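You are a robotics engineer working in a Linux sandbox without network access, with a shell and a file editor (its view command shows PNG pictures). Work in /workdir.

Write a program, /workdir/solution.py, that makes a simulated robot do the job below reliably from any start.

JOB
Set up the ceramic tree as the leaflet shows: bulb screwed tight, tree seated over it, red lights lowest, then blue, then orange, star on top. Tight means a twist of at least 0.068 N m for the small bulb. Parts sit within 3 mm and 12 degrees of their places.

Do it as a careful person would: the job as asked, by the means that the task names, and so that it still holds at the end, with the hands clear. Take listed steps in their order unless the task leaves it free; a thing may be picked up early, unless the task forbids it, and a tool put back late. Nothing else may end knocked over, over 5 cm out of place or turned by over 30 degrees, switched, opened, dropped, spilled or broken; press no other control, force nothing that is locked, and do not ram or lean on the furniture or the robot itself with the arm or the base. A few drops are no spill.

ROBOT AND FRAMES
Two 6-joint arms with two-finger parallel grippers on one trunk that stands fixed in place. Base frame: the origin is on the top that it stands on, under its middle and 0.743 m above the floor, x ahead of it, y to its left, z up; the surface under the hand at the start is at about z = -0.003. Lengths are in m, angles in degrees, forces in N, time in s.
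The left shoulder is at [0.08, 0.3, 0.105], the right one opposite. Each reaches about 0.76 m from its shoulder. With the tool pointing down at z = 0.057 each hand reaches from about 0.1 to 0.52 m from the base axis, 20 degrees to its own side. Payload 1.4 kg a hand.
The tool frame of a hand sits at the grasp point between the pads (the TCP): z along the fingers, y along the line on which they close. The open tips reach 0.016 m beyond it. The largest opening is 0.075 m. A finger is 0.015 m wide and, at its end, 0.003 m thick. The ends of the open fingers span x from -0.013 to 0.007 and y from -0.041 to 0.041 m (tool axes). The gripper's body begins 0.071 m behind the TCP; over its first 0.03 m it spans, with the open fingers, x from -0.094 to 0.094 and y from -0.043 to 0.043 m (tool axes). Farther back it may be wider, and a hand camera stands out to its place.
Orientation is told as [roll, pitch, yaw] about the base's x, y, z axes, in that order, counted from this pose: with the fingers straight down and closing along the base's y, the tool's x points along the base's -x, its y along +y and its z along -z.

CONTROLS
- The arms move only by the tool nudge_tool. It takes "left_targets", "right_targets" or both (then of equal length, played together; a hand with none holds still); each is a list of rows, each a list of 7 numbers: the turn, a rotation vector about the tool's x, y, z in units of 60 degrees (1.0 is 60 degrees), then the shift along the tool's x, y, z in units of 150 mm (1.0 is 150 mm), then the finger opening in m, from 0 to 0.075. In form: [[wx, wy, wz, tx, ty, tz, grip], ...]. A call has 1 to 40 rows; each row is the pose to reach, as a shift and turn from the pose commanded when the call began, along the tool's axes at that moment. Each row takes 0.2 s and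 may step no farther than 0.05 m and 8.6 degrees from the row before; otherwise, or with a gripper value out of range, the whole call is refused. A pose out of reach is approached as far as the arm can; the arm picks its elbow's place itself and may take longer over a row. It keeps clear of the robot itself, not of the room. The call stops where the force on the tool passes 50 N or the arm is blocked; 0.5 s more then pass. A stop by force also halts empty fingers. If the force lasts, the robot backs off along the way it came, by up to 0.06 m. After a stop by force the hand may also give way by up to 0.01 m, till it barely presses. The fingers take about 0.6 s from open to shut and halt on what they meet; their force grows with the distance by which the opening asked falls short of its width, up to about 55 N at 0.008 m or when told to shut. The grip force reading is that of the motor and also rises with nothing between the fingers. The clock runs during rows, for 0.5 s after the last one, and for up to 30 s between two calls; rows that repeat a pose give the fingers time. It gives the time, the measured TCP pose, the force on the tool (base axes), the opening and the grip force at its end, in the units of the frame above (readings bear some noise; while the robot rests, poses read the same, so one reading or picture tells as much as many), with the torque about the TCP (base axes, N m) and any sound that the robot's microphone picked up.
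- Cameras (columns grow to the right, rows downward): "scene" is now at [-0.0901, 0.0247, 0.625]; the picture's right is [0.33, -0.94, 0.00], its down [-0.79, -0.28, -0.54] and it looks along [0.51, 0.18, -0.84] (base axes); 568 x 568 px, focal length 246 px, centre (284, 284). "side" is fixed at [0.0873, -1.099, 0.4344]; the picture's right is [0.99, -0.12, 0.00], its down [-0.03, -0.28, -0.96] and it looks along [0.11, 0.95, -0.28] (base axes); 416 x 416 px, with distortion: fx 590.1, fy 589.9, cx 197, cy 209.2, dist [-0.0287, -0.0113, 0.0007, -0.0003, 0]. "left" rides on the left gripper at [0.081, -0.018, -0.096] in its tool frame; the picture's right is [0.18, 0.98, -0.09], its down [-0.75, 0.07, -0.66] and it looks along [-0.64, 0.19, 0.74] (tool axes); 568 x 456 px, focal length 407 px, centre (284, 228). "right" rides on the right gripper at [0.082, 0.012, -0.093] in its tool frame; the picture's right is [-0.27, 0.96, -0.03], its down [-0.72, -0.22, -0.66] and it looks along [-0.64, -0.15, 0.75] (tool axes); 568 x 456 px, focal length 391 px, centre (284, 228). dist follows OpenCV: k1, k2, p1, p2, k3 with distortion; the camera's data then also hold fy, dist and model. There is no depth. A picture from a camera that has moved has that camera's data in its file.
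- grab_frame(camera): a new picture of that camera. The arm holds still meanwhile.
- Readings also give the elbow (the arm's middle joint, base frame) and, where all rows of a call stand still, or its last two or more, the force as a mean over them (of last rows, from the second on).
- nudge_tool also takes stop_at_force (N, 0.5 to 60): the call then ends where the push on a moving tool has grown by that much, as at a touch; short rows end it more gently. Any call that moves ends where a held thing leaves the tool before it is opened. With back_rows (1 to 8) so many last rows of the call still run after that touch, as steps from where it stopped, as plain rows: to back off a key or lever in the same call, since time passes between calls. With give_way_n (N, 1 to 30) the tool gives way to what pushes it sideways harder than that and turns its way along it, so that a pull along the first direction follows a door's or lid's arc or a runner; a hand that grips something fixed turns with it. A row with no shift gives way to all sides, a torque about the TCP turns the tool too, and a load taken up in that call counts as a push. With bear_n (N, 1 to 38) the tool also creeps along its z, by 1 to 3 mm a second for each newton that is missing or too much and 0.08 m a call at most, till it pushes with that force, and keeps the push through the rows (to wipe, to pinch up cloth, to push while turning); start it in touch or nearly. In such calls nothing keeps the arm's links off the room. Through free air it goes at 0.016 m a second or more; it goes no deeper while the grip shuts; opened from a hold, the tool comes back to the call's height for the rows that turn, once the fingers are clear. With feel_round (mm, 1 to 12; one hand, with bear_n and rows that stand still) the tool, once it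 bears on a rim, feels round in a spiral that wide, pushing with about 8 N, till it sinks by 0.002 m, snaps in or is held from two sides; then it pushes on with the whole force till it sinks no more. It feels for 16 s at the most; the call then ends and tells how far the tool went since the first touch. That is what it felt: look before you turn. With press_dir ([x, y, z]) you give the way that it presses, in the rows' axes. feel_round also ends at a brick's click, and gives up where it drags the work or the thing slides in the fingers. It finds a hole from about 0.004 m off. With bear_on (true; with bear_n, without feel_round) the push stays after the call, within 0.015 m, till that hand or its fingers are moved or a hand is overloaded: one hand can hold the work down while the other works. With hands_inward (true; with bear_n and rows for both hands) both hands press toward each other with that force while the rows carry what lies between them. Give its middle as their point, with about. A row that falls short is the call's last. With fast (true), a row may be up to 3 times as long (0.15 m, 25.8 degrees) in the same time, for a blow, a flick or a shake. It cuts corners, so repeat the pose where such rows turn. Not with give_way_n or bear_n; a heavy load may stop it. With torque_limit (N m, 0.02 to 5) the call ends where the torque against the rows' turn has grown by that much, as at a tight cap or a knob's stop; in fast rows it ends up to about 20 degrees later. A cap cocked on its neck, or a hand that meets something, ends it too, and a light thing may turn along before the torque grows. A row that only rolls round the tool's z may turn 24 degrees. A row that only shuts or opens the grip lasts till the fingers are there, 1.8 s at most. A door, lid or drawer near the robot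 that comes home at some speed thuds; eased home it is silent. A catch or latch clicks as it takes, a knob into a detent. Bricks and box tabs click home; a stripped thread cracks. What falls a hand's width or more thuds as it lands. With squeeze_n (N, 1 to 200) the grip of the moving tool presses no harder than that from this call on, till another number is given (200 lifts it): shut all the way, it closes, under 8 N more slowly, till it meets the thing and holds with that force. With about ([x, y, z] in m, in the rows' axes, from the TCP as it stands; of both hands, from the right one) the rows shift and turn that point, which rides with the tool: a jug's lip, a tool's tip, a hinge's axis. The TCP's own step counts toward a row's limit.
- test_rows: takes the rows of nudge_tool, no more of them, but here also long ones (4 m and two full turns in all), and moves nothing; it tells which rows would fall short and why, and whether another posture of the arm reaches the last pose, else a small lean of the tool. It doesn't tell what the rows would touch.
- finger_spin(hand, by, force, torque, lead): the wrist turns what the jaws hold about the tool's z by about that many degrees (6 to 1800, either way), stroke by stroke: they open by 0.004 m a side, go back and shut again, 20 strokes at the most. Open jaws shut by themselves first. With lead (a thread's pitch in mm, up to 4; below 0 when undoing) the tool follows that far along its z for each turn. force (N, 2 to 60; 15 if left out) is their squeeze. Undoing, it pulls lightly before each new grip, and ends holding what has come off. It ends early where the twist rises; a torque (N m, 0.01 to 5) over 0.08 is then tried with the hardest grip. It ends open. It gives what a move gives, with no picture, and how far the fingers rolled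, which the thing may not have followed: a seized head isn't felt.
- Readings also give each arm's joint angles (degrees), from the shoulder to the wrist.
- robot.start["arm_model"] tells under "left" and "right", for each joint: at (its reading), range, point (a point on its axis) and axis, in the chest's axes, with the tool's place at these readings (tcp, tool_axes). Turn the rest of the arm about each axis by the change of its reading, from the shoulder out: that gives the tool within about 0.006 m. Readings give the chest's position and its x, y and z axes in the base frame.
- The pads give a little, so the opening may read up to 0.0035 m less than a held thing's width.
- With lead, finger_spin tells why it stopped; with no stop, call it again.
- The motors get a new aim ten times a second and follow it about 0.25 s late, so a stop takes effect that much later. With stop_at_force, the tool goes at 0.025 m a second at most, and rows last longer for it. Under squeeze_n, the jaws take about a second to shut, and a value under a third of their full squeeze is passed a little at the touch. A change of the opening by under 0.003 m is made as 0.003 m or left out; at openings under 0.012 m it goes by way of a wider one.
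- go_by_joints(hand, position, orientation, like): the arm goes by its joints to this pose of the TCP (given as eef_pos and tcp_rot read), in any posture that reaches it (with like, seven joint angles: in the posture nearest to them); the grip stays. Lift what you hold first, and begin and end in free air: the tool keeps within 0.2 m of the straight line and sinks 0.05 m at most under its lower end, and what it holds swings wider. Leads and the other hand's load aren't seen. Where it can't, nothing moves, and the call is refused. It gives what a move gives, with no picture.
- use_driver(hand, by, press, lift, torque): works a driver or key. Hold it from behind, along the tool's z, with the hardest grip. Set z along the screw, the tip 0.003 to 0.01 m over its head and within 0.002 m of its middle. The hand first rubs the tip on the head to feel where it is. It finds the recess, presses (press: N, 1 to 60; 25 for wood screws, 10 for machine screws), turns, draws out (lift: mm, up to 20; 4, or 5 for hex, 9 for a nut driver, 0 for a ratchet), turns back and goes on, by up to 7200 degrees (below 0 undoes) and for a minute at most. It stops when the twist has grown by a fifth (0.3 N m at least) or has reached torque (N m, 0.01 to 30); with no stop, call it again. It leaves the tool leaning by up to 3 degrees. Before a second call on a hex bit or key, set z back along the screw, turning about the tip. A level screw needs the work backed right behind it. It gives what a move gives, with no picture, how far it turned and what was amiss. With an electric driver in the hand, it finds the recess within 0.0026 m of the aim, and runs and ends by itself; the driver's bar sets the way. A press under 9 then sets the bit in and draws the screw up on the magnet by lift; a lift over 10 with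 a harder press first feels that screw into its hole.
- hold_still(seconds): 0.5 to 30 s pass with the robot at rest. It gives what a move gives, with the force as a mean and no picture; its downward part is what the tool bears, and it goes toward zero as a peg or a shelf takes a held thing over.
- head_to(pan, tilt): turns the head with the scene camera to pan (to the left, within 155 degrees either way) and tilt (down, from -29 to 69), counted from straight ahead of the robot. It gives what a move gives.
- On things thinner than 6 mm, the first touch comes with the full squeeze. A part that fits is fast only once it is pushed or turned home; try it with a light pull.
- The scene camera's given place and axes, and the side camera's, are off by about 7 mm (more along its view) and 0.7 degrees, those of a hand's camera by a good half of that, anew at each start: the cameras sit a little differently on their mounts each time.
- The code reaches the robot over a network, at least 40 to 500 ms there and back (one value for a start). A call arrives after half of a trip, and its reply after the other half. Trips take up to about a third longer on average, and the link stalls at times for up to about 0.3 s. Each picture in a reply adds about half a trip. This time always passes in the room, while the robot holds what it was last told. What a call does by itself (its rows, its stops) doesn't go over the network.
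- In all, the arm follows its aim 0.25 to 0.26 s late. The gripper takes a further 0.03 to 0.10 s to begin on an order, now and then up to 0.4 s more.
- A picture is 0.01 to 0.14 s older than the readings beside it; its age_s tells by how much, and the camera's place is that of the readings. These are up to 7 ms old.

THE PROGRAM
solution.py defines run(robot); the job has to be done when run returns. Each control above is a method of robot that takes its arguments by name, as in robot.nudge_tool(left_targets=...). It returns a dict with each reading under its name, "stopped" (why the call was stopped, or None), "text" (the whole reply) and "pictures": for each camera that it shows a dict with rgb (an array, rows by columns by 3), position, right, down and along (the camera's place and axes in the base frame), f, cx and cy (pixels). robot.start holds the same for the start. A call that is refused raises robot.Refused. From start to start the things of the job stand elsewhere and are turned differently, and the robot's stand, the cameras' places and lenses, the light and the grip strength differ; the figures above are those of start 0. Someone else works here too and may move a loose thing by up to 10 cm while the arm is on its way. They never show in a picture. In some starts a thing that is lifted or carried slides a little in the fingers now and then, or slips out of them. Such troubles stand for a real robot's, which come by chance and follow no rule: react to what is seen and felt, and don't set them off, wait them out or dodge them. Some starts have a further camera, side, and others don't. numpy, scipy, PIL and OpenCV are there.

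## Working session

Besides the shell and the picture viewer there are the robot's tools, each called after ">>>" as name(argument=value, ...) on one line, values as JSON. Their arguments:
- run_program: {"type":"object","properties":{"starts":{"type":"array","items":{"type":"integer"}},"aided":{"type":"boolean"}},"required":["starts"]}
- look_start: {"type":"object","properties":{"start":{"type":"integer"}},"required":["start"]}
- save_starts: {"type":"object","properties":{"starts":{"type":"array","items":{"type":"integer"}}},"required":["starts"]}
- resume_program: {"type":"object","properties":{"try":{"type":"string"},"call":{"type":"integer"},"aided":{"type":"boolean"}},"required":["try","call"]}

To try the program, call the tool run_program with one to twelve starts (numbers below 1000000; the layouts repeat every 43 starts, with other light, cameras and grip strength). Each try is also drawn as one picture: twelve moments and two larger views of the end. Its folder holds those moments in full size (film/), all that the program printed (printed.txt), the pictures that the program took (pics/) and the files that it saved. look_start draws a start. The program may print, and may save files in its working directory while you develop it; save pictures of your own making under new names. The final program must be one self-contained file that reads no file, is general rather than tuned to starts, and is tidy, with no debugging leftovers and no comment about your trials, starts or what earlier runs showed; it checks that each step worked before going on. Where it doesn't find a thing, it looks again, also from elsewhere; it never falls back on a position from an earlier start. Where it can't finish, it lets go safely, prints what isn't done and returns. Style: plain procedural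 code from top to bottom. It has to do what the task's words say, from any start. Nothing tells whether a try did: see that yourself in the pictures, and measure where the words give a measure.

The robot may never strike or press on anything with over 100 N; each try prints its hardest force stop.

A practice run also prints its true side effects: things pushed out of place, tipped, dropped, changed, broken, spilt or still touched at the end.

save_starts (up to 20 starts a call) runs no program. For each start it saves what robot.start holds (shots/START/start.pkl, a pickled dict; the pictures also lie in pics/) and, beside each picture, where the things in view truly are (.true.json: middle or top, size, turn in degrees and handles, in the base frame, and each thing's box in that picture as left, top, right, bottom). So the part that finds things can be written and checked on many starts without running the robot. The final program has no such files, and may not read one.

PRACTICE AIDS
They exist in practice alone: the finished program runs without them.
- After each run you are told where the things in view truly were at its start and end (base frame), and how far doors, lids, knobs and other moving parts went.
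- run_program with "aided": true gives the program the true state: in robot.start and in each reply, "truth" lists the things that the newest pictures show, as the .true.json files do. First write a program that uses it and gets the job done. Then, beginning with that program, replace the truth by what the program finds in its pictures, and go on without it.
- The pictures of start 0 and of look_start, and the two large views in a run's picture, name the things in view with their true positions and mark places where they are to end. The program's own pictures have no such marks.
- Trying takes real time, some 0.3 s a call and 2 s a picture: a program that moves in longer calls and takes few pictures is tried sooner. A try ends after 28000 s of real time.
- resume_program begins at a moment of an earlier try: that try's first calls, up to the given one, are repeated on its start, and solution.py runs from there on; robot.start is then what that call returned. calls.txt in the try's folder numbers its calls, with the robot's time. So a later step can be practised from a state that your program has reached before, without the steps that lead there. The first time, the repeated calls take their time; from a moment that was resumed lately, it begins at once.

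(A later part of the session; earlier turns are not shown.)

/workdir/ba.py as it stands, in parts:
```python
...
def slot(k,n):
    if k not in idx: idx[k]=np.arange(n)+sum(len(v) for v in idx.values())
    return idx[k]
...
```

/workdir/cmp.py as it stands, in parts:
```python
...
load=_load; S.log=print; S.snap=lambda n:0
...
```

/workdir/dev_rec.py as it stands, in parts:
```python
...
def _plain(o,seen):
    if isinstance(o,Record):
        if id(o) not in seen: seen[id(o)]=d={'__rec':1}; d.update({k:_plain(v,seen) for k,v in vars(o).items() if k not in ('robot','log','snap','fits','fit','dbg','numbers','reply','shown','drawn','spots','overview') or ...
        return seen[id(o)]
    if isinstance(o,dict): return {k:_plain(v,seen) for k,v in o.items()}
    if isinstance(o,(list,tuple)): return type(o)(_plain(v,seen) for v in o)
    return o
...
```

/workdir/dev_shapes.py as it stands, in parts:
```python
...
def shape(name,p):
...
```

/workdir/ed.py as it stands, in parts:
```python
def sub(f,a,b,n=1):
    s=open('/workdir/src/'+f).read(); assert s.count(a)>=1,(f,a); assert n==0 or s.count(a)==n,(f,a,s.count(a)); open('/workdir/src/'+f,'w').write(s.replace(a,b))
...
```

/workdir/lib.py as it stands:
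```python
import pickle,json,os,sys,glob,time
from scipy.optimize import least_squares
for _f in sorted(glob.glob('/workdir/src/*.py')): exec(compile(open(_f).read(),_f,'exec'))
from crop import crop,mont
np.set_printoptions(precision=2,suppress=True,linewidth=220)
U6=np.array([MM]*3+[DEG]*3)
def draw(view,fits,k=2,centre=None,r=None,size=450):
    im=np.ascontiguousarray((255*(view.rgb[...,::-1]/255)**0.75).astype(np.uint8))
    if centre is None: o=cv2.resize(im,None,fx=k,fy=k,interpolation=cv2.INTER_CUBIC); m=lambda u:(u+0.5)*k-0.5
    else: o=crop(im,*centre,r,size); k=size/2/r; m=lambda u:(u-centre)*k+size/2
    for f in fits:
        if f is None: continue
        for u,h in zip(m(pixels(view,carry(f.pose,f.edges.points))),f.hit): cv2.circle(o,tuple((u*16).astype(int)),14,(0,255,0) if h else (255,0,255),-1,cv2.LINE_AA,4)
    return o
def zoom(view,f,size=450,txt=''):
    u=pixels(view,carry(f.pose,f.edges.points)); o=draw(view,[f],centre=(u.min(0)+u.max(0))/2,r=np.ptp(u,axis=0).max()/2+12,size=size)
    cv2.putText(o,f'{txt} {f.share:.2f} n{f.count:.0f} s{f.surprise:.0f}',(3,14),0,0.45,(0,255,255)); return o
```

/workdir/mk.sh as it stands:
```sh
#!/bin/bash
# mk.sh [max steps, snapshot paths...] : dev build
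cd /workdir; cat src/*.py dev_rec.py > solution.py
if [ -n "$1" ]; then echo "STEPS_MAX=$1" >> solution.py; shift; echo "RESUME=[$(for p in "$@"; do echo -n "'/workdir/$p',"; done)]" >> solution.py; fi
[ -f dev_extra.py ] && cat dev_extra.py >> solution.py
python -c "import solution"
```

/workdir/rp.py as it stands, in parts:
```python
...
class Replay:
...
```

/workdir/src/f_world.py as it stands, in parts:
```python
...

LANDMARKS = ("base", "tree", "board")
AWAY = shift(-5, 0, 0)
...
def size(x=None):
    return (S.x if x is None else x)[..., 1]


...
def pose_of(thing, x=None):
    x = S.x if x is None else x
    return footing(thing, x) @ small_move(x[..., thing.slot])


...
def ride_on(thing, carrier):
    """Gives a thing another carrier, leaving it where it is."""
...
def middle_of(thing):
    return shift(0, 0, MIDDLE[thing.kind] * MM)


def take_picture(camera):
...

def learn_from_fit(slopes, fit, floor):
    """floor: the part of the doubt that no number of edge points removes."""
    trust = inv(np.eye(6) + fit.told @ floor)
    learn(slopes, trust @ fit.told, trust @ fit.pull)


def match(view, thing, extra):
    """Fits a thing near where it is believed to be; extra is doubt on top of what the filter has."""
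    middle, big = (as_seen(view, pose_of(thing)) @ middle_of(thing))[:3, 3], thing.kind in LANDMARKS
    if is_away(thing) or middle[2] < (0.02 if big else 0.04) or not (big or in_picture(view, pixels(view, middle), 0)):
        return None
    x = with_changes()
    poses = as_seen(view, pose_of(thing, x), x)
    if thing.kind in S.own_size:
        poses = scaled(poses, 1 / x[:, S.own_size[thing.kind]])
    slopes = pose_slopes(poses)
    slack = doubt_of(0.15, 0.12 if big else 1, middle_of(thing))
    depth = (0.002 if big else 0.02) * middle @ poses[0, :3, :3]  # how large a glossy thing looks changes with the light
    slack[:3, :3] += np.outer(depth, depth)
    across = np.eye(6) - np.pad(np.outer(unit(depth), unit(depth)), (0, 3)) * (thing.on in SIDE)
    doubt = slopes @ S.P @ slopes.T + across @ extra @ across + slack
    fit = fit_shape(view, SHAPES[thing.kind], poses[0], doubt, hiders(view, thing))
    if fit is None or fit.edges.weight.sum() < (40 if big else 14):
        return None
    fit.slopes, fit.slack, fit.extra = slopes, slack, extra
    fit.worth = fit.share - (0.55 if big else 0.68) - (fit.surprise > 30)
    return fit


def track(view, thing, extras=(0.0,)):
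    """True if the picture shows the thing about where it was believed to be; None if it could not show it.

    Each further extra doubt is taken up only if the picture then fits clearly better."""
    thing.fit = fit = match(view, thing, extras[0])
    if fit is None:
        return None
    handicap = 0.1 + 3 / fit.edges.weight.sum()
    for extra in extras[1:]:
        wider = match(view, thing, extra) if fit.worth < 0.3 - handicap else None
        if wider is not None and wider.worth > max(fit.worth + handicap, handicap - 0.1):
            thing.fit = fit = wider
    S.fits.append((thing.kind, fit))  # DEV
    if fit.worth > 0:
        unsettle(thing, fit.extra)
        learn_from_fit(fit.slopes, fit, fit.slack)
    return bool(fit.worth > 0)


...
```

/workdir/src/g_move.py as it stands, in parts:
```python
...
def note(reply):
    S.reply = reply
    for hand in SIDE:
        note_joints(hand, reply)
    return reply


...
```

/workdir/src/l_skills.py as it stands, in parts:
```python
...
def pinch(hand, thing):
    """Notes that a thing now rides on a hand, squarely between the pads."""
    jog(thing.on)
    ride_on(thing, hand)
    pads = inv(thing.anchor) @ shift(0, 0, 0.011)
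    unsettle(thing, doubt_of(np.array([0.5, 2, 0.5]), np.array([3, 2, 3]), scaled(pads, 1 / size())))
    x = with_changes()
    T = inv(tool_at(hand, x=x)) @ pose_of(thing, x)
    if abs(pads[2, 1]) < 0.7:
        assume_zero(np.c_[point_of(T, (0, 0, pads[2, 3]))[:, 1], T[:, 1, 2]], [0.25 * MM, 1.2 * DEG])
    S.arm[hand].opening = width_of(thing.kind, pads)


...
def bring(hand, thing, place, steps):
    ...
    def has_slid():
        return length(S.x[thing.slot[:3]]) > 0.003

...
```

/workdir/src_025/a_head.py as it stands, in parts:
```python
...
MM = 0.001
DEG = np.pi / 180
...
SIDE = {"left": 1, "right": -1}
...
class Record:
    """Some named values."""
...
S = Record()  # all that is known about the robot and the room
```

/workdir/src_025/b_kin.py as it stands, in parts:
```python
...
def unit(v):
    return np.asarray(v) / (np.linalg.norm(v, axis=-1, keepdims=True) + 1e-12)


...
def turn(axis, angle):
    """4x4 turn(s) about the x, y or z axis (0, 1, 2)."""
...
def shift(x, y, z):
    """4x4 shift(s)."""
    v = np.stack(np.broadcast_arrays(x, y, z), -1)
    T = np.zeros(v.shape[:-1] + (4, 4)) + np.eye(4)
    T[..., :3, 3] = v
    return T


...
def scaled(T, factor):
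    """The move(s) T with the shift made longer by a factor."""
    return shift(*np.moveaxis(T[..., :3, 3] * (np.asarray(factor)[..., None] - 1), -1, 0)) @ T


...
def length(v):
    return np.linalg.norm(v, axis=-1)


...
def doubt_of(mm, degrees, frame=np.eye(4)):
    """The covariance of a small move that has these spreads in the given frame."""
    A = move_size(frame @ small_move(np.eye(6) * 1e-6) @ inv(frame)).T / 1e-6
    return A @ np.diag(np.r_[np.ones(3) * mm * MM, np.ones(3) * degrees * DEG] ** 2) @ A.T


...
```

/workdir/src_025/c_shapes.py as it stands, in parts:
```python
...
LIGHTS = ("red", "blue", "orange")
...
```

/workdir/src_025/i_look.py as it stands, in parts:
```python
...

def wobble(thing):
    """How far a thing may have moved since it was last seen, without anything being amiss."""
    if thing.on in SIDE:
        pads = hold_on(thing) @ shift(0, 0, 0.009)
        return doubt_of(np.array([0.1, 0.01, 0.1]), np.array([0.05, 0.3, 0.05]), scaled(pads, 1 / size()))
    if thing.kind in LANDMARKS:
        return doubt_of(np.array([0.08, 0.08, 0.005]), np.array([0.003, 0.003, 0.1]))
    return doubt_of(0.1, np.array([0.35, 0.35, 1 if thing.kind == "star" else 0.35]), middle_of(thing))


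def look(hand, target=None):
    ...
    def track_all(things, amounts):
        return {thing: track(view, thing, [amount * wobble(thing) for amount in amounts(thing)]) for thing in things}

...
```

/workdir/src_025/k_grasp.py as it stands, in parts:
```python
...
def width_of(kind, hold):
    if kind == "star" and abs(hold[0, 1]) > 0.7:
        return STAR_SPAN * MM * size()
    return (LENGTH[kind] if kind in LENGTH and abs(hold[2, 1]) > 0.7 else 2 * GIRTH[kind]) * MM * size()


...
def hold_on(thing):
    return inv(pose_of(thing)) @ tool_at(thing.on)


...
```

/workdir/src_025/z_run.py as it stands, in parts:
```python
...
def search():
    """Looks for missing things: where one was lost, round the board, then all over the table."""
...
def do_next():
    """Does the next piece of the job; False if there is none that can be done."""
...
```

```bash
cd /workdir && grep -n "def doubt_of" -A12 src/*.py && python - <<'E'
from ed import *
sub('f_world.py','''    slack = doubt_of(0.15, 0.12 if big else 1, middle_of(thing))
    depth = (0.002 if big else 0.02) * middle @ poses[0, :3, :3]  # how large a glossy thing looks changes with the light
    slack[:3, :3] += np.outer(depth, depth)
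    across = np.eye(6) - np.pad(np.outer(unit(depth), unit(depth)), (0, 3)) * (thing.on in SIDE)
''','''    depth = (0.002 if big else 0.02) * middle @ poses[0, :3, :3]  # a glossy thing's look changes with the light
    slack = doubt_of(0.15, 0.12 if big else 1, middle_of(thing)) + doubt_along(depth)
    held = thing.on in SIDE  # between the fingers, how large it looks tells next to nothing
    across = np.eye(6) - held * doubt_along(unit(depth))
''')
sub('f_world.py','''fit.slopes, fit.slack, fit.extra = slopes, slack, extra''','''fit.slopes, fit.slack, fit.extra = slopes, slack + held * doubt_along(3 * depth), extra''')
sub('f_world.py','''def learn_from_fit(''','''def doubt_along(way):
    return np.pad(np.outer(way, way), (0, 3))


def learn_from_fit(''')
sub('i_look.py','''        pads = hold_on(thing) @ shift(0, 0, 0.009)
        return doubt_of(np.array([0.1, 0.01, 0.1]), np.array([0.05, 0.3, 0.05]), scaled(pads, 1 / size()))
''','''        pads = scaled(hold_on(thing) @ shift(0, 0, 0.009), 1 / size())
        sliding_down = doubt_along(0.1 * MM * pose_of(thing)[2, :3])
        return doubt_of(np.array([0.05, 0.01, 0.05]), np.array([0.05, 0.3, 0.05]), pads) + sliding_down
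''')
sub('l_skills.py','''length(S.x[thing.slot[:3]]) > 0.003''','''length(S.x[thing.slot[:3]]) > 0.0025''')
E
./mk.sh; python t20.py 025_start14 336 | head -8;  python t20.py 025_start17 1413 2>&1| head -12; grep -E "move " runs/025_start14/log.txt | cut -c1-100
```

```text
src/b_kin.py:73:def doubt_of(mm, degrees, frame=np.eye(4)):
src/b_kin.py-74-    """The covariance of a small move that has these spreads in the given frame."""
src/b_kin.py-75-    A = move_size(frame @ small_move(np.eye(6) * 1e-6) @ inv(frame)).T / 1e-6
src/b_kin.py-76-    return A @ np.diag(np.r_[np.ones(3) * mm * MM, np.ones(3) * degrees * DEG] ** 2) @ A.T
src/b_kin.py-77-
src/b_kin.py-78-
src/b_kin.py-79-# ---------------------------------------------------------------- the arms
src/b_kin.py-80-# Joint angles are kept in radians, with the same signs for both arms.
src/b_kin.py-81-
src/b_kin.py-82-TOOL = shift(0.044, 0, 0.1663)  # from the wrist's centre to the TCP
src/b_kin.py-83-LOWEST = np.array([-145, -88, 2, -88, -84, -118]) * DEG
src/b_kin.py-84-HIGHEST = np.array([145, 118, 175, 88, 84, 118]) * DEG
src/b_kin.py-85-
      move red 51 left ('red', 2) cost 0.6821395627220539 lean 10
      take red 51 miss [ 0.3  0.  -0.9  0.2 -0.2 -0.1]
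        width 12.5 12.959696276758677 force 20.2
109 left True in tool [ 0.6  0.  14.3] tip [-3.3  0.  35.9] worth 0.32 n 27 extra 0.2 sd [0.6 0.5 0.7]
110 left True in tool [ 0.5 -0.  14.2] tip [-3.3 -0.  35.8] worth 0.06 n 27 extra 0.2 sd [0.5 0.4 0.7]
111 left True in tool [ 0.6 -0.  14.3] tip [-3.2 -0.  35.9] worth 0.22 n 29 extra 0.2 sd [0.4 0.4 0.7]
112 left True in tool [ 0.6 -0.  14.3] tip [-3.2 -0.  35.9] worth 0.11 n 28 extra 0.2 sd [0.4 0.4 0.7]
        bring red 15 [-1.4 -2.8 -3.7] slip [-0.5  0.3  0.1  0.4  1.  -0. ] [-0.9  0.4  0.8] 
      move red 50 left ('red', 2) cost 1.7573084524967673 lean 20
      pull [-1.1 -0.   0.6  1.  -0.5  0.3]
      take red 50 miss [ 0.1  0.3 -0.8  0.2  0.5 -0.1]
        width 12.200000000000001 12.517633133096053 force 21.0
257 left True in tool [ 0.3 -0.  13.7] tip [-6.9  0.1 33.7] worth 0.13 n 21 extra 0.2 sd [0.6 0.6 0.7]
258 left True in tool [-0.2  0.  13.3] tip [-9.9  0.1 32.1] worth 0.18 n 22 extra 3.2 sd [1.3 1.3 1.5]
259 left True in tool [ 0.5  0.1 13.2] tip [-8.1  0.2 32.6] worth 0.06 n 23 extra 0.2 sd [0.7 0.8 1.5]
260 left True in tool [-4.9 -0.5 19.3] tip [-12.2  -0.5  39.2] worth 0.23 n 23 extra 9.0 sd [1.  1.4 2.9]
        bring red 15 [2.3 1.6 6.1] slip [-3.2 -1.4 -7.   0.6  0.7  1.1] [ 0.1 -0.3  1. ] 
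261 left True in tool [-5.3 -0.5 19.8] tip [-12.8  -0.7  39.6] worth 0.32 n 15 extra 0.2 sd [0.7 1.3 2.8]
        bring red 15 [ 2.8  0.7 14.2] slip [-3.6 -1.6 -7.6  0.3  1.6  1.1] [-0.3  0.5  1.1] 
262 left True in tool [-5.3 -0.5 19.8] tip [-12.7  -0.6  39.7] worth 0.27 n 20 extra 0.2 sd [0.7 1.1 2.7]
66 156s p25 move bulb 62 left ('bulb', 0) cost 0.000947 lean 0
226 417s p57 move blue 28 left None cost 1.24 lean 90
255 459s p68 move tree 1 left ('tree', 0) cost 0.16 lean -40
305 514s p92 move red 24 left ('red', 0) cost 0.542 lean 10
336 565s p104 move red 51 left ('red', 2) cost 0.682 lean 10
390 654s p120 move red 52 left ('red', 2) cost 0.669 lean 10
423 704s p132 move red 76 left ('red', 1) cost 2.8 lean 60
454 748s p144 move red 74 right None cost 10.1 lean -180
484 795s p155 move red 74 right ('red', 3) cost 2.5 lean -60
542 866s p179 move blue 65 left ('blue', 0) cost 0.683 lean 0
582 934s p191 move blue 25 right ('blue', 2) cost 2.57 lean -70
624 994s p204 move blue 27 right ('blue', 3) cost 5.2 lean 70
661 1053s p216 move blue 28 left None cost 5.86 lean 100
695 1106s p227 move blue 28 left ('blue', 1) cost 1.82 lean 60
733 1152s p241 move orange 31 left ('orange', 1) cost 1.04 lean -30
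787 1235s p263 move orange 32 right ('orange', 2) cost 1.02 lean -30
837 1295s p287 move orange 29 right ('orange', 3) cost 3.55 lean 70
873 1349s p299 move orange 66 right None cost 6.28 lean -110
902 1395s p310 move orange 66 left ('orange', 0) cost 1.93 lean 60
940 1450s p322 move star 21 left ('star', 0) cost 0.2 lean -50
```

```bash
cd /workdir && cat cmp.py | head -30; cat > hb1.py <<'E'
# cache: state right after each pinch + own pictures till release
from rp import *
import sys,re,glob,solution as sol
G=do_next.__globals__
class Got(Exception): pass
_p=G['pinch']
def pn(h,t): _p(h,t); raise Got()
G['pinch']=pn
os.makedirs('scratch/hb',exist_ok=True)
for d in sys.argv[1:]:
    R=Replay(d); txt=open(f'runs/{d}/log.txt').read(); blks=re.split(r'(?m)^(\d+) \S+ \S+ SNAP next\n',txt)
    for call,blk in zip(blks[1::2],blks[2::2]):
        call=int(call); m=re.search(r"move (red|blue|orange|star|bulb) (\d+) (\w+) (\(.*\)|None) cost (\S+) lean (-?\d+)",blk)
        L=re.findall(r"(\d+) \d+s p\d+ +bring \w+ (\S+) (\[.*?\]) slip (\[.*?\])",blk)
        if not m or not L or ' take ' not in blk or not re.match(r'\d+ \S+ \S+ move',blk): continue
        load(f'runs/{d}/snap_{call:04d}.pkl'); S.robot=R; R.i=call; S.log=lambda *a:0
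        S.reply=R.last=[o for n,k,o in R.L[:call] if isinstance(o,dict) and 'left_force' in o][-1]
        try: do_next(); continue
        except Got: pass
        except Exception as e: print(d,call,'skip',e); continue
        h=S.at_work[0]
        seq=[(n,o) for n,k,o in R.L[R.i:int(L[-1][0])] if isinstance(o,dict) and (n!='grab_frame' or k['camera']==h)]
        for n,o in seq:
            if n=='grab_frame': o['png']=cv2.imencode('.png',o['pictures'][h]['rgb'])[1]
        seq=[(n,{**o,'pictures':{h:{**o['pictures'][h],'rgb':None}}} if n=='grab_frame' else {**o,'pictures':None}) for n,o in seq]
        sol.Record=Record; sol.S=S; dd=sol._plain(S,{})
        for a in dd['arm'].values(): a['view']={**a['view'],'rgb':np.zeros(a['view']['rgb'].shape[:2]+(0,)),'log':None}
        pickle.dump(dd,open(f'scratch/hb/{d}_{call}.snap','wb'))
        pickle.dump(dict(seq=seq,slip=eval(L[-1][3]),ok='TROUBLE' not in blk,lean=int(m[6]),to=m[4],watched=any(n=='grab_frame' and k['camera']!=h for n,k,o in R.L[R.i:int(L[-1][0])])),open(f'scratch/hb/{d}_{call}.seq','wb'))
    print(d,'done',flush=True)
E
export OMP_NUM_THREADS=1 OPENBLAS_NUM_THREADS=1
(for s in 025_start14 025_start17 025_start10 025_start11 025_start2 025_start4; do python hb1.py $s; done) > scratch/hb_a.txt 2>&1 &
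(for s in 025_start23 025_start6 025_start7 025_start16; do python hb1.py $s; done) > scratch/hb_b.txt 2>&1 &
sleep 200; cat scratch/hb_?.txt; ls scratch/hb | wc -l
```

```text
# compare the last snapshot of each run with the true start places (rigid alignment)
from lib import *
exec(open('dev_rec.py').read().split('_take=take_picture')[0])
load=_load; S.log=print; S.snap=lambda n:0
CZ={'star':30.8,'bulb':26.6,'tree':93.5,'base':21.5,'board':7.6}
def truth_of(n):
    tr={}
    for f in glob.glob(f'shots/{n%43}/pics/*.true.json'):
        for t in json.load(open(f))['things']: tr[tuple(t['centre'])]=t
    return list(tr.values())
if __name__=='__main__':
  for d in sorted(glob.glob(f'runs/{sys.argv[1]}*')):
    sn=sorted(glob.glob(d+'/snap*'))
    if not sn: print(d,'no snap'); continue
    _load(sn[0]); tr=truth_of(int(d.split('start')[1])); C=np.array([t['centre'] for t in tr])
    P=np.array([spot_on(t,(0,0,CZ.get(t.kind,19.4))) for t in S.things]); j=length(P[None]-C[:,None]).argmin(1); ok=length(P[j]-C)<0.025
    r=least_squares(lambda v:(carry(small_move(v),P[j[ok]])-C[ok]).ravel()/MM,np.zeros(6),loss='soft_l1'); e=length(carry(small_move(r.x),P[j])-C)/MM
    s=[t['size'][2]/.187 for t in tr if t['name']=='ceramic tree']
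    print(d[5:],'missing',missing(),'tilt',r.x[3:5]/DEG,'s',(size()/np.array(s)).round(3),'err',e.round().astype(int).tolist(),'bottles',len(S.bottles))
025_start14 done
025_start17 done
025_start23 done
025_start6 done
025_start7 done
162
```

```bash
cd /workdir && cat > hb2.py <<'E'
from rp import *
import sys,glob
G=do_next.__globals__
def run1(f,verbose=False):
    load(f[:-4]+'.snap'); D=pickle.load(open(f,'rb')); h,t=S.at_work; S.log=lambda *a:0; nf=nw=0
    for n,o in D['seq']:
        if n!='grab_frame': note(o); continue
        o['pictures'][h]['rgb']=cv2.imdecode(o['png'],1)
        S.robot=Record(grab_frame=lambda camera:o); v=take_picture(h)
        r=track(v,t,[a*G['wobble'](t) for a in (1,300,2500)]); nf+=(r is False and t.fit.worth<-.17); nw+=bool(r and np.trace(t.fit.extra[:3,:3])>1e-6)
        if verbose: print(r,(S.x[t.slot]/U6).round(1),t.fit and round(t.fit.worth,2))
    return S.x[t.slot][:3]/MM,D,nf,nw
U6=np.array([MM]*3+[DEG]*3)
if __name__=='__main__':
    exec(sys.argv[2] if len(sys.argv)>2 else '',G)
    out={}
    for f in sorted(glob.glob('scratch/hb/*.seq')):
        s,D,nf,nw=run1(f); out[f[11:-4]]=(s,np.array(D['slip'][:3]),D['ok'],D['lean'],D['watched'],D['to'],nf,nw)
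    pickle.dump(out,open(f'scratch/hb_{sys.argv[1]}.pkl','wb'))
    for k,(s,r,ok,lean,w,to,nf,nw) in out.items():
        if length(s-r)>2 or nf or length(r)>3: print(k,to,lean,'ok'*ok,'watched'*w,'ref',r,'now',s.round(1),'diff %.1f'%length(s-r),'false',nf,'wide',nw)
    e=np.array([length(v[0]-v[1]) for v in out.values() if v[2] and v[4]]); print(len(out),'watched',len(e),np.percentile(e,[50,75,90,100]).round(2),'wide',sum(v[7] for v in out.values()))
E
python - <<'E'
from ed import *
sub('f_world.py','doubt_along(3 * depth)','doubt_along(DK * depth)')
sub('i_look.py','doubt_along(0.1 * MM','doubt_along(GK * MM')
sub('i_look.py','np.array([0.05, 0.01, 0.05])','np.array([IK, 0.01, IK])')
sub('f_world.py','LANDMARKS = ','DK,GK,IK=30,.1,.05\nLANDMARKS = ')
E
wait; sleep 45; cat scratch/hb_?.txt; export OMP_NUM_THREADS=1 OPENBLAS_NUM_THREADS=1
time (python hb2.py a "DK,GK,IK=30,.1,.05" > scratch/a.txt & python hb2.py b "DK,GK,IK=30,0,.1" > scratch/b.txt; wait); cat scratch/a.txt scratch/b.txt
```

```text
025_start14 done
025_start17 done
025_start10 done
025_start23 done
025_start6 done
025_start7 done
025_start16 done
025_start10_365 ('red', 3) -60 ok watched ref [5.9 0.2 0.6] now [5.9 0.5 0.6] diff 0.3 false 0 wide 0
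025_start10_443 ('red', 0) 50 ok  ref [ 1.1 -1.9  2.9] now [ 0.8 -2.5  1.3] diff 1.7 false 0 wide 2
025_start10_579 ('blue', 0) 50 ok  ref [-0.3  1.5  2.6] now [-0.1  0.8 -0.4] diff 3.1 false 0 wide 0
025_start14_336 ('red', 2) 10   ref [ 2.8  1.  -5.1] now [-0.5  0.4 -0. ] diff 6.1 false 0 wide 0
025_start14_423 ('red', 1) 60 ok  ref [-3.5  0.4  0.2] now [-3.5 -0.1 -0.1] diff 0.6 false 0 wide 0
025_start14_484 ('red', 3) -60 ok watched ref [ 4.8 -3.  -0.7] now [ 5.4 -2.2 -0.8] diff 1.0 false 0 wide 0
025_start14_582 ('blue', 2) -70 ok  ref [4.6 0.5 0.2] now [4.6 0.5 0.2] diff 0.0 false 0 wide 0
025_start14_695 ('blue', 1) 60 ok  ref [3.5 0.9 0.5] now [ 3.5  0.3 -0.3] diff 1.0 false 0 wide 0
025_start14_837 ('orange', 3) 70 ok  ref [4.2 0.4 0.6] now [ 4.3 -0.2  0.3] diff 0.7 false 0 wide 0
025_start14_940 ('star', 0) -50 ok watched ref [-0.6 -0.8 -3.9] now [-0.3 -0.7 -3.9] diff 0.3 false 0 wide 1
025_start17_1291 ('red', 0) 10 ok  ref [2.2 0.8 0.1] now [-0.5 -2.5 -1.5] diff 4.5 false 0 wide 1
025_start17_1413 ('red', 2) 20   ref [-4.3 -3.  -8.1] now [-3.5 -1.3 -8.9] diff 2.0 false 0 wide 1
025_start23_559 ('blue', 1) 10 ok  ref [-3.1 -0.   0.2] now [-0.5 -0.2  0.1] diff 2.6 false 0 wide 0
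025_start23_633 ('blue', 2) -40 ok watched ref [-0.6 -0.1 -0. ] now [-0.6 -0.2  0. ] diff 0.1 false 1 wide 0
025_start6_434 ('red', 1) 10 ok  ref [ 0.8 -1.   0.1] now [-1.2 -1.4  0.2] diff 2.0 false 0 wide 1
025_start6_538 ('blue', 1) 20 ok  ref [-2.3 -1.4  2.4] now [-2.  -0.5 -0.3] diff 2.9 false 0 wide 1
025_start6_574 ('blue', 2) -40 ok watched ref [ 0.  -0.6  0.2] now [-0.  -0.5  0.2] diff 0.1 false 1 wide 0
025_start7_413 ('blue', 1) -10 ok  ref [-0.2  0.1 -0.1] now [ 0.2 -6.3  0.7] diff 6.5 false 0 wide 1
025_start7_683 ('orange', 1) -60 ok watched ref [ 3.   0.1 -0.4] now [ 3.   1.1 -0.5] diff 1.0 false 0 wide 0
98 watched 37 [0.34 0.59 0.76 1.62] wide 13
025_start10_365 ('red', 3) -60 ok watched ref [5.9 0.2 0.6] now [5.9 0.5 0.6] diff 0.3 false 0 wide 0
025_start10_443 ('red', 0) 50 ok  ref [ 1.1 -1.9  2.9] now [ 0.7 -1.9  1.2] diff 1.7 false 0 wide 2
025_start10_579 ('blue', 0) 50 ok  ref [-0.3  1.5  2.6] now [-0.1  0.7 -0.4] diff 3.1 false 0 wide 0
025_start14_336 ('red', 2) 10   ref [ 2.8  1.  -5.1] now [-0.5  0.4 -0. ] diff 6.1 false 0 wide 0
025_start14_423 ('red', 1) 60 ok  ref [-3.5  0.4  0.2] now [-3.5 -0.1 -0.1] diff 0.6 false 0 wide 0
025_start14_484 ('red', 3) -60 ok watched ref [ 4.8 -3.  -0.7] now [ 5.4 -2.2 -0.8] diff 1.0 false 0 wide 0
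025_start14_582 ('blue', 2) -70 ok  ref [4.6 0.5 0.2] now [4.6 0.5 0.2] diff 0.0 false 0 wide 0
025_start14_695 ('blue', 1) 60 ok  ref [3.5 0.9 0.5] now [ 3.5  0.2 -0.3] diff 1.0 false 0 wide 0
025_start14_837 ('orange', 3) 70 ok  ref [4.2 0.4 0.6] now [ 4.4 -0.2  0.3] diff 0.7 false 0 wide 0
025_start14_940 ('star', 0) -50 ok watched ref [-0.6 -0.8 -3.9] now [-0.4 -0.7 -3.9] diff 0.2 false 0 wide 1
025_start17_1413 ('red', 2) 20   ref [-4.3 -3.  -8.1] now [-2.8 -0.4 -7.8] diff 3.0 false 0 wide 1
025_start23_559 ('blue', 1) 10 ok  ref [-3.1 -0.   0.2] now [-1.4  0.7 -1.1] diff 2.3 false 0 wide 2
025_start23_633 ('blue', 2) -40 ok watched ref [-0.6 -0.1 -0. ] now [-0.6 -0.2  0. ] diff 0.1 false 1 wide 0
025_start6_538 ('blue', 1) 20 ok  ref [-2.3 -1.4  2.4] now [0.  1.  0.3] diff 3.9 false 0 wide 0
025_start6_574 ('blue', 2) -40 ok watched ref [ 0.  -0.6  0.2] now [-0.  -0.5  0.2] diff 0.1 false 1 wide 0
025_start7_683 ('orange', 1) -60 ok watched ref [ 3.   0.1 -0.4] now [ 3.   1.  -0.5] diff 0.9 false 0 wide 0
98 watched 37 [0.34 0.58 0.75 1.61] wide 13
real	0m47.191s
user	0m59.112s
sys	0m0.733s
```

```bash
cd /workdir && cp src_025/f_world.py src/f_world.py && cp src_025/i_look.py src/i_look.py && python - <<'E'
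from ed import *
sub('i_look.py','''def wobble(thing):
    """How far a thing may have moved since it was last seen, without anything being amiss."""
    if thing.on in SIDE:
        pads = hold_on(thing) @ shift(0, 0, 0.009)
        return doubt_of(np.array([0.1, 0.01, 0.1]), np.array([0.05, 0.3, 0.05]), scaled(pads, 1 / size()))
''','''def wobble(thing, eye=None):
    """How far a thing may have moved since it was last seen, without anything being amiss."""
    if thing.on in SIDE:
        sight = scaled(hold_on(thing) @ shift(0, 0, 0.009) @ turn(1, -37 * DEG), 1 / size())
        depth = 0.015 if eye == thing.on and thing.kind in LIGHTS else 0.1  # its own hand's camera can't judge that
        return doubt_of(np.array([0.1, 0.01, depth]), np.array([0.05, 0.3, 0.05]), sight)
''')
sub('i_look.py','''amount * wobble(thing) for''','''amount * wobble(thing, hand) for''')
sub('l_skills.py','''    S.arm[hand].opening = width_of(thing.kind, pads)
''','''        ride_on(thing, hand)
    S.arm[hand].opening = width_of(thing.kind, pads)
''')
E
sed -i "s/G\['wobble'\](t)/G['wobble'](t,h)/; s/nf=nw=0/nf=nw=0; x0=S.x[t.slot][:3]\/MM; D['slip']=np.array(D['slip'][:3])-x0.round(1)/; s/return S.x\[t.slot\]\[:3\]\/MM,/return S.x[t.slot][:3]\/MM-x0,/; s/length(r)>3/length(s)>1.6/" hb2.py
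export OMP_NUM_THREADS=1 OPENBLAS_NUM_THREADS=1; cat scratch/hb_a.txt; python hb2.py c
```

```text
025_start14 done
025_start17 done
025_start10 done
025_start11 done
025_start10_321 ('red', 1) -40 ok watched ref [0.4 0.4 0.5] now [-2.5  0.4 -0.1] diff 3.0 false 0 wide 1
025_start10_443 ('red', 0) 50 ok  ref [ 0.2 -1.9  2.9] now [ 0.2 -2.2  1.9] diff 1.0 false 0 wide 1
025_start10_579 ('blue', 0) 50 ok  ref [-0.1  1.5  2.6] now [-0.1  1.5  2.5] diff 0.1 false 0 wide 0
025_start11_645 ('blue', 2) 10 ok  ref [2.4 0.  1.7] now [ 2.4 -0.   1.7] diff 0.1 false 0 wide 0
025_start11_713 ('blue', 3) -40 ok  ref [ 1.   0.1 -0.2] now [ 1.   0.1 -0.2] diff 0.0 false 1 wide 0
025_start11_854 ('orange', 2) -40 ok  ref [-0.3 -3.6  0.9] now [-0.1 -2.3  0.7] diff 1.3 false 0 wide 1
025_start14_336 ('red', 2) 10   ref [ 3.1  0.6 -5.1] now [-0.6 -0.2  0.2] diff 6.5 false 0 wide 0
025_start14_940 ('star', 0) -50 ok watched ref [-0.6 -0.1 -3.9] now [-1.3 -0.2 -3.9] diff 0.7 false 0 wide 1
025_start16_439 ('blue', 0) 0 ok  ref [1.9 0.9 0.4] now [1.7 0.8 0.4] diff 0.3 false 0 wide 1
025_start17_1291 ('red', 0) 10 ok  ref [1.8 1.3 0.1] now [1.8 1.3 0.2] diff 0.1 false 0 wide 1
025_start17_1413 ('red', 2) 20   ref [-3.9 -3.4 -8.1] now [-3.  -3.  -0.3] diff 7.8 false 0 wide 1
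025_start17_1862 ('orange', 1) 60 ok  ref [-0.1 -2.   0.6] now [-0.1 -2.1  0.7] diff 0.1 false 0 wide 1
025_start23_559 ('blue', 1) 10 ok  ref [-3.1  0.   0.2] now [-3.2  0.   0.2] diff 0.1 false 0 wide 1
025_start23_633 ('blue', 2) -40 ok watched ref [ 0.  -0.1  0. ] now [ 0.  -0.1  0. ] diff 0.1 false 1 wide 0
025_start6_538 ('blue', 1) 20 ok  ref [-2.  -1.8  2.4] now [-1.7 -1.5  0.6] diff 1.8 false 0 wide 1
108 watched 39 [0.35 0.61 1.   2.99] wide 12
```

```bash
cd /workdir && python - <<'E'
from hb2 import *
for k in '10_321 10_443 11_645 11_854 16_439 17_1291 17_1413 17_1862 23_559 6_538 14_940'.split():
    print(k); run1(f'scratch/hb/025_start{k}.seq',True)
E
```

```text
10_321
True [ 0.2 -1.3  0.4  1.5 -0.4 -0. ] 0.3
True [ 0.2 -1.2  0.4  1.6 -0.6 -0.1] 0.3
True [ 0.2 -1.2  0.4  1.7 -0.6 -0. ] 0.28
True [ 0.2 -1.2  0.4  1.7 -0.7 -0. ] 0.22
True [ 0.1 -1.2  0.4  1.8 -0.7 -0.1] 0.17
True [-2.7 -1.1 -0.   1.8  3.9 -0.3] 0.29
10_443
True [ 1.  -2.9  0.2 -5.6 -0.3  0.3] 0.27
True [ 1.1 -3.   0.9 -5.2 -0.2  1.1] 0.15
True [ 1.1 -2.6  1.3 -4.1 -0.2  2. ] 0.12
True [ 1.1 -2.5  1.6 -3.4 -0.1  2.2] 0.29
True [ 1.1 -2.3  1.8 -2.8 -0.2  2.3] 0.29
True [ 1.1 -2.2  1.9 -2.5 -0.3  2.2] 0.32
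True [ 1.1 -2.2  1.9 -2.3 -0.4  1.9] 0.32
11_645
True [ 1.5 -0.5  1.  -0.9 -1.6 -0.8] 0.32
True [ 1.6 -0.5  1.1 -0.8 -1.9 -1.1] 0.11
True [ 1.8 -0.5  1.2 -0.7 -2.2 -1.2] 0.11
True [ 2.1 -0.4  1.4 -0.8 -2.4 -1.5] 0.25
True [ 2.2 -0.4  1.5 -0.8 -2.6 -1.8] 0.23
True [ 2.4 -0.4  1.7 -0.8 -2.7 -2. ] 0.28
11_854
True [ 0.6  0.2  0.4  0.3 -0.5  0.1] 0.23
True [ 0.6  0.2  0.4  0.5 -0.4  0.2] 0.28
True [ 0.6  0.3  0.5  0.7 -0.4  0.2] 0.21
True [ 0.5  0.2  0.5  0.8 -0.3  0.2] 0.08
True [ 0.5  0.2  0.5  0.8 -0.3  0.2] 0.17
True [ 0.5  0.2  0.5  0.8 -0.3  0.2] 0.21
True [ 0.5  0.2  0.5  0.8 -0.3  0.3] 0.11
True [ 0.5  0.1  0.5  0.7 -0.3  0.3] 0.11
False [ 0.5  0.1  0.5  0.7 -0.3  0.3] -0.0
True [ 0.4 -2.4  0.7 -4.8  0.1  0.4] 0.2
16_439
True [-0.4  0.8  0.   0.6 -0.1 -0. ] 0.29
True [-0.4  0.8  0.1  0.6 -0.4 -0. ] 0.32
True [-0.4  0.8  0.1  0.6 -0.4  0. ] 0.18
True [-0.4  0.7  0.1  0.5 -0.4 -0. ] 0.22
True [-0.4  0.7  0.1  0.5 -0.4  0.1] 0.09
True [ 1.2  1.6  0.4  1.8 -3.  -0. ] 0.32
17_1291
True [ 0.7 -0.3  0.  -0.4 -0.2 -0.3] 0.32
True [ 0.9 -0.2  0.  -0.3 -0.3 -0.6] 0.24
True [ 0.9 -0.3 -0.  -0.4 -0.2 -0.5] 0.2
True [ 0.8 -0.3 -0.1 -0.4 -0.1 -0.6] 0.24
True [ 0.8 -0.4 -0.1 -0.5  0.  -0.7] 0.03
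True [ 2.2  0.8  0.2  1.3 -2.3 -0.7] 0.18
17_1413
True [-0.7  0.1 -0.1  0.   0.9 -0.1] 0.13
True [-0.9 -0.  -0.2 -0.4  1.4  0.1] 0.03
True [-0.9  0.1 -0.1 -0.2  1.5 -0.1] 0.24
True [-0.9  0.1 -0.2 -0.2  1.5  0.1] 0.14
True [-3.5 -2.5 -0.1 -4.2  5.5 -0. ] 0.18
True [-3.4 -2.5 -0.2 -4.3  5.5  0.2] 0.1
True [-3.4 -2.5 -0.2 -4.4  5.6  0.1] 0.08
True [-3.4 -2.6 -0.3 -4.6  5.7  0. ] 0.02
True [-3.5 -2.6 -0.3 -4.7  5.8 -0.2] 0.18
17_1862
True [-1.  -0.4 -0.1 -0.1 -0.9  0. ] 0.32
True [-0.9 -0.3  0.1 -0.2 -1.   0.2] 0.32
True [-1.  -0.4  0.2 -0.2 -0.9  0.5] 0.32
True [-1.  -0.4  0.2 -0.2 -0.9  0.8] 0.32
True [-1.  -0.4  0.3 -0.2 -0.8  1.2] 0.32
True [-1.  -2.1  0.6 -3.3 -0.7  1.4] 0.32
23_559
True [-0.6 -0.1  0.1  0.8  0.5 -0. ] 0.32
True [-0.6 -0.2  0.1  0.7  0.5 -0. ] 0.24
True [-3.6  0.1  0.4  1.2  5.7  0.1] 0.32
True [-3.4  0.1  0.2  1.2  5.5 -0.2] 0.05
True [-3.3  0.   0.2  1.2  5.4 -0.3] 0.12
True [-3.2 -0.   0.2  1.2  5.3 -0.4] 0.32
6_538
True [ 0.8  1.3  0.3  0.9 -0.9  0.5] 0.21
True [-1.3 -0.5 -0.1 -2.5  3.7  1.7] 0.27
True [-1.6 -0.7  0.1 -2.8  4.1  1.7] 0.14
True [-1.7 -0.9  0.3 -3.3  4.3  2.3] 0.23
True [-1.9 -1.   0.4 -3.4  4.7  2.7] 0.23
True [-1.9 -1.1  0.5 -3.5  4.7  2.8] 0.19
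True [-2.  -1.1  0.6 -3.6  4.9  3.1] 0.15
14_940
True [-0.8 -0.9 -3.7 -1.3  1.5  1.8] 0.16
True [-1.  -0.9 -3.8 -1.2  1.3  1.7] 0.19
True [-1.1 -0.9 -3.9 -1.2  1.2  1.7] 0.18
True [-1.2 -0.9 -3.9 -1.2  1.2  1.7] 0.15
True [-1.2 -0.9 -3.9 -1.2  1.1  1.7] 0.17
True [-1.2 -0.9 -3.9 -1.2  1.2  1.7] 0.17
```

```bash
cd /workdir && python - <<'E'
from ed import *
sub('f_world.py','''    handicap = 0.1 + 3 / fit.edges.weight.sum()
    for extra in extras[1:]:
        wider = match(view, thing, extra) if fit.worth < 0.3 - handicap else None
        if wider is not None and wider.worth > max(fit.worth + handicap, handicap - 0.1):
''','''    chance = 3 / fit.edges.weight.sum()
    handicap = chance + (HK if thing.on in SIDE else 0.1)
    for extra in extras[1:]:
        wider = match(view, thing, extra) if fit.worth < 0.3 - handicap else None
        if wider is not None and wider.worth > max(fit.worth + handicap, chance):
''')
sub('f_world.py','LANDMARKS = ','HK=.2\nLANDMARKS = ')
E
cat > hb3.py <<'E'
from hb2 import *
import hb2
exec(sys.argv[1],G); F=sorted(glob.glob('scratch/hb/*.seq'))
base={f:run1(f) for f in F}
print(sys.argv[1],'false alarms',sum(b[3] for b in base.values()),'not seen',sum(b[2] for b in base.values()),'of',len(F))
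_l=hb2.load
for mm in (2.5,4):
    def ld(p):
        _l(p); t=S.at_work[1]; t.anchor=t.anchor@shift(*(mm*MM*pose_of(t)[2,:3]))
    hb2.load=ld; r=[]
    for f in F[::2]:
        _l(f[:-4]+'.snap'); t=S.at_work[1]; up=pose_of(t)[2,:3]; d=(hold_on(t)@turn(1,-37*DEG))[:3,0]
        s,D,nf,nw=run1(f); r.append((abs((s+mm*up-base[f][0])@d),length(s),nf>0,nw>0))
    r=np.array(r); print(mm,'lateral err',np.percentile(r[:,0],[50,75,90,100]).round(1),'seen shift',np.percentile(r[:,1],[10,50,90]).round(1),'notseen',r[:,2].mean().round(2),'wide',r[:,3].mean().round(2))
print('plain shift',np.percentile([length(b[0]) for b in base.values()],[50,75,90,95]).round(1))
E
export OMP_NUM_THREADS=1 OPENBLAS_NUM_THREADS=1; cat scratch/hb_a.txt; python hb3.py HK=.1 > scratch/a.txt & python hb3.py HK=.25; wait; cat scratch/a.txt
```

```text
025_start14 done
025_start17 done
025_start10 done
025_start11 done
025_start2 done
HK=.25 false alarms 3 not seen 4 of 120
2.5 lateral err [0.2 0.3 0.5 2.5] seen shift [0.8 1.8 2.5] notseen 0.03 wide 0.13
4 lateral err [0.2 0.4 0.6 2.7] seen shift [1.3 3.4 4.2] notseen 0.05 wide 0.57
plain shift [0.5 0.8 1.2 1.3]
HK=.1 false alarms 13 not seen 2 of 120
2.5 lateral err [0.1 0.3 0.5 2.2] seen shift [0.8 2.  2.9] notseen 0.0 wide 0.4
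4 lateral err [0.2 0.3 0.5 2. ] seen shift [1.3 3.4 4.2] notseen 0.03 wide 0.72
plain shift [0.5 0.9 1.9 2.6]
```

```bash
cd /workdir && pkill -f hb1.py; python - <<'E'
from ed import *
sub('f_world.py','HK=.2\nLANDMARKS = ','LANDMARKS = ')
sub('f_world.py','(HK if','(0.25 if')
sub('l_skills.py','''length(S.x[thing.slot[:3]]) > 0.0025''','''length(S.x[thing.slot[:3]]) > 0.0017''')
E
./mk.sh; rm -rf src_026; cp -r src src_026; export OMP_NUM_THREADS=1 OPENBLAS_NUM_THREADS=1; timeout 300 python dry.py 18 2>&1 | tail -8; df -h /workdir | tail -1
```

```text
18 cpu 34 things 15 moves buL0 trL0 reL1 reL1 reR1 reL3 blL1 blL1 blL1 blR1 orL1 orL2 | nowatch 2 | Not done: 2 x orange not in place, 1 x star not in place
/dev/vda        252G   14G   68G  17% /
```

```bash
cd /workdir && cat dry.py; cat fake.py | head -80
```

```text
# dry run of the planning logic with a perfect kinematic robot: python dry.py starts...
import pickle,json,os,sys,glob,time,types,traceback
from scipy.optimize import least_squares
for _f in sorted(glob.glob('/workdir/src/*.py')): exec(compile(open(_f).read(),_f,'exec'))
U6=np.array([MM]*3+[DEG]*3); np.set_printoptions(precision=2,suppress=True,linewidth=220)
V=os.environ.get('V'); LOG=[]
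def _log(*a):
    s=' '.join(str(np.round(x,1).tolist()) if isinstance(x,np.ndarray) else '%.3g'%x if isinstance(x,float) else str(x) for x in a); LOG.append(s)
    if V and not s.startswith((' ','take','put ','stroke')): print(s)
def truth(n):
    tr={}
    for f in sorted(glob.glob(f'shots/{n}/pics/*.true.json'),key=lambda f:-len(json.load(open(f))['things'])):
        for t in json.load(open(f))['things']: tr.setdefault(tuple(t['centre']),t)
    return list(tr.values())
def world(n):
    st=pickle.load(open(f'shots/{n}/start.pkl','rb')); S.fits=[]; S.log=lambda *a:0; S.snap=lambda n:0
    _begin(types.SimpleNamespace(start=st,grab_frame=lambda camera:st,Refused=KeyError)); S.reply=st; v=take_picture('scene')
    S.leaflet,A,_=pickle.load(open(f'/tmp/lm{n}.pkl','rb')); tr=truth(n); g=lambda name:[t for t in tr if t['name']==name]
    if n==21: S.leaflet=shift(.42,.36,0)@turn(2,.2)
    S.x[1]=s=g('ceramic tree')[0]['size'][2]/.187; S.x[0]=z0=g('ceramic tree')[0]['centre'][2]-.0935*s
    for k,name in (('base','tree base'),('tree','ceramic tree')):
        t=g(name)[0]; set_pose(the(k),None,shift(*t['centre'][:2],0)@turn(2,yaw(t)),0.0)
    P=np.array([t['centre'] for t in g('peg light') if t['centre'][2]-z0>.0212*s]); H=np.array(HOLES)*MM*s; star=np.array(g('star')[0]['centre'])
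    def res(x):
        T=shift(x[0],x[1],0)@turn(2,x[2]); return np.r_[length((carry(T,H)[None]-P[:,None])[...,:2]).min(1),length((point_of(T,np.array(STAR_HOLE)*MM*s)-star)[:2])]/MM
    x=min((least_squares(res,[*A[2][:2,3],heading(A[2][:,0])+k*np.pi/2],loss='cauchy') for k in range(4)),key=lambda r:r.cost).x
    set_pose(the('board'),None,shift(x[0],x[1],0)@turn(2,x[2]),0.0)
    for i,t in enumerate(g('peg light')+g('star')+g('small bulb')):
        kind={'star':'star','small bulb':'bulb'}.get(t['name']) or LIGHTS[i//4]; c=np.array(t['centre'])-UP*z0
        T=shift(*c)@turn(2,yaw(t))@turn(0,np.pi/2*(c[2]<.0155))@shift(0,0,-{'star':30.8,'bulb':26.6}.get(kind,19.4)*MM*s)
        if kind=='bulb' and c[2]<.0155:
            C=[shift(*c)@turn(2,a*DEG)@shift(*-c)@T for a in sorted(range(-180,180,5),key=abs)]
            T=max(C,key=lambda T:min(.001,(gap_at(balls_of('bulb',T)[:,:3]+UP*z0,things_solids())-balls_of('bulb',T)[:,3]).min()))
        th=new_thing(kind,None,T,0.0)
        if over_board(c): ride_on(th,the('board'))
    find_bottles(v); S.log=_log
    for h in SIDE: S.arm[h].joints=parked(h); S.arm[h].width=.075
def yaw(t): return [v for k,v in t.items() if 'turn' in k or 'yaw' in k][0]*DEG
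N={}
def follow(hand,way,*a,**k): S.arm[hand].joints=way[-1]; S.arm[hand].aim=told_pose(hand,way[-1]); return True
send=follow
def set_grip(hand,opening,**k):
    a=S.arm[hand]; a.grip=opening; t=S.at_work and S.at_work[1]
    a.opening=a.width=opening or width_of(t.kind,inv(pose_of(t))@tool_at(hand))
def look(hand,target=None): N['pics']+=1; return Record(shown={t:True for t in S.things},camera=hand)
def twist_on(hand,c):
    b=the('bulb')
    if S.arm[hand].grip==0: b.anchor=shift(0,0,HOME*MM); return .2
    return 0.
def settle(t): t.sure=True
def search(): pass
def correct_room(v): pass
S.overview=0
def lose(t): t.misses=0; _log('lose',t.kind)
def learn_arm(h): pass
def get_ready(): pass
_begin=begin
_fw=find_way
def find_way(*a):
    t=time.process_time()
    try: return _fw(*a)
    except Trouble:
        d=lambda r:{k:v for k,v in vars(r).items() if k!='view'}
        pickle.dump((a,S.x,{h:d(S.arm[h]) for h in SIDE}),open('/tmp/way%d.pkl'%(time.time()*100),'wb')); raise
if __name__=='__main__':
  for n in map(int,sys.argv[1:]):
    t0=time.process_time(); del LOG[:]; N['pics']=0; begin=lambda r:world(n); OUT=[]; _p=print
    if not V: print=lambda *a:OUT.append(' '.join(map(str,a)))
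    try: run(types.SimpleNamespace(Refused=KeyError))
    except Exception: OUT.append(traceback.format_exc())
    print=_p; mv=[l.split() for l in LOG if l.startswith('move')]
    print(n,'cpu %d'%(time.process_time()-t0),'things',len(S.things),'moves',' '.join(m[1][:2]+m[3][0].upper()+('-' if m[4]=='None' else '')+'%.0f'%float(m[-3]) for m in mv),'| nowatch',sum('no watch' in l for l in LOG),'|',' ; '.join(OUT),flush=True)
import pickle,json,sys,numpy as np,time
import solution as X
from scipy.spatial.transform import Rotation
class Fake:
    class Refused(Exception): pass
    def __init__(s,n):
        s.start=pickle.load(open(f'/workdir/shots/{n}/start.pkl','rb')); s.start['truth']=json.load(open(f'/workdir/shots/{n}/pics/000_scene.true.json'))['things']; s.r=dict(s.start); s.t=0
        s.aim={h:X.told_tool_pose(s.r,h) for h in X.SIDE}; s.q={h:X.told_joints(h,s.aim[h]) for h in X.SIDE}
    def to(s,h,T):
        a=X.told_joints(h,T); f=X.friction(a)*1.1; s.q[h]=np.clip(s.q[h],a-f,a+f); T=X.told_pose(h,s.q[h]); s.r=dict(s.r); s.r['time']=s.t
        s.r[h+'_eef_pos']=T[:3,3]; s.r[h+'_tcp_rot']=Rotation.from_matrix(T[:3,:3]@np.diag([-1.,1,-1])).as_euler('xyz',degrees=True)
    def nudge_tool(s,**k):
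        for h in X.SIDE:
            if h+'_targets' in k:
                s.t+=0.5+0.2*len(k[h+'_targets'])
                for r in np.array(k[h+'_targets']): T=s.aim[h]@X.small_move(np.r_[r[3:6]*.15,r[:3]*np.pi/3]); s.to(h,T)
                s.aim[h]=T; s.r[h+'_gripper_width']=max(r[6],0.012)
        return s.r
    def grab_frame(s,camera): return s.start
    def go_by_joints(s,hand,**k): s.aim[hand]=X.told_pose(hand,s.q[hand]); return s.r
    def hold_still(s,**k): return s.r
    head_to=finger_spin=hold_still
f=Fake(int(sys.argv[1])); X.run(f); print(f.t)
```

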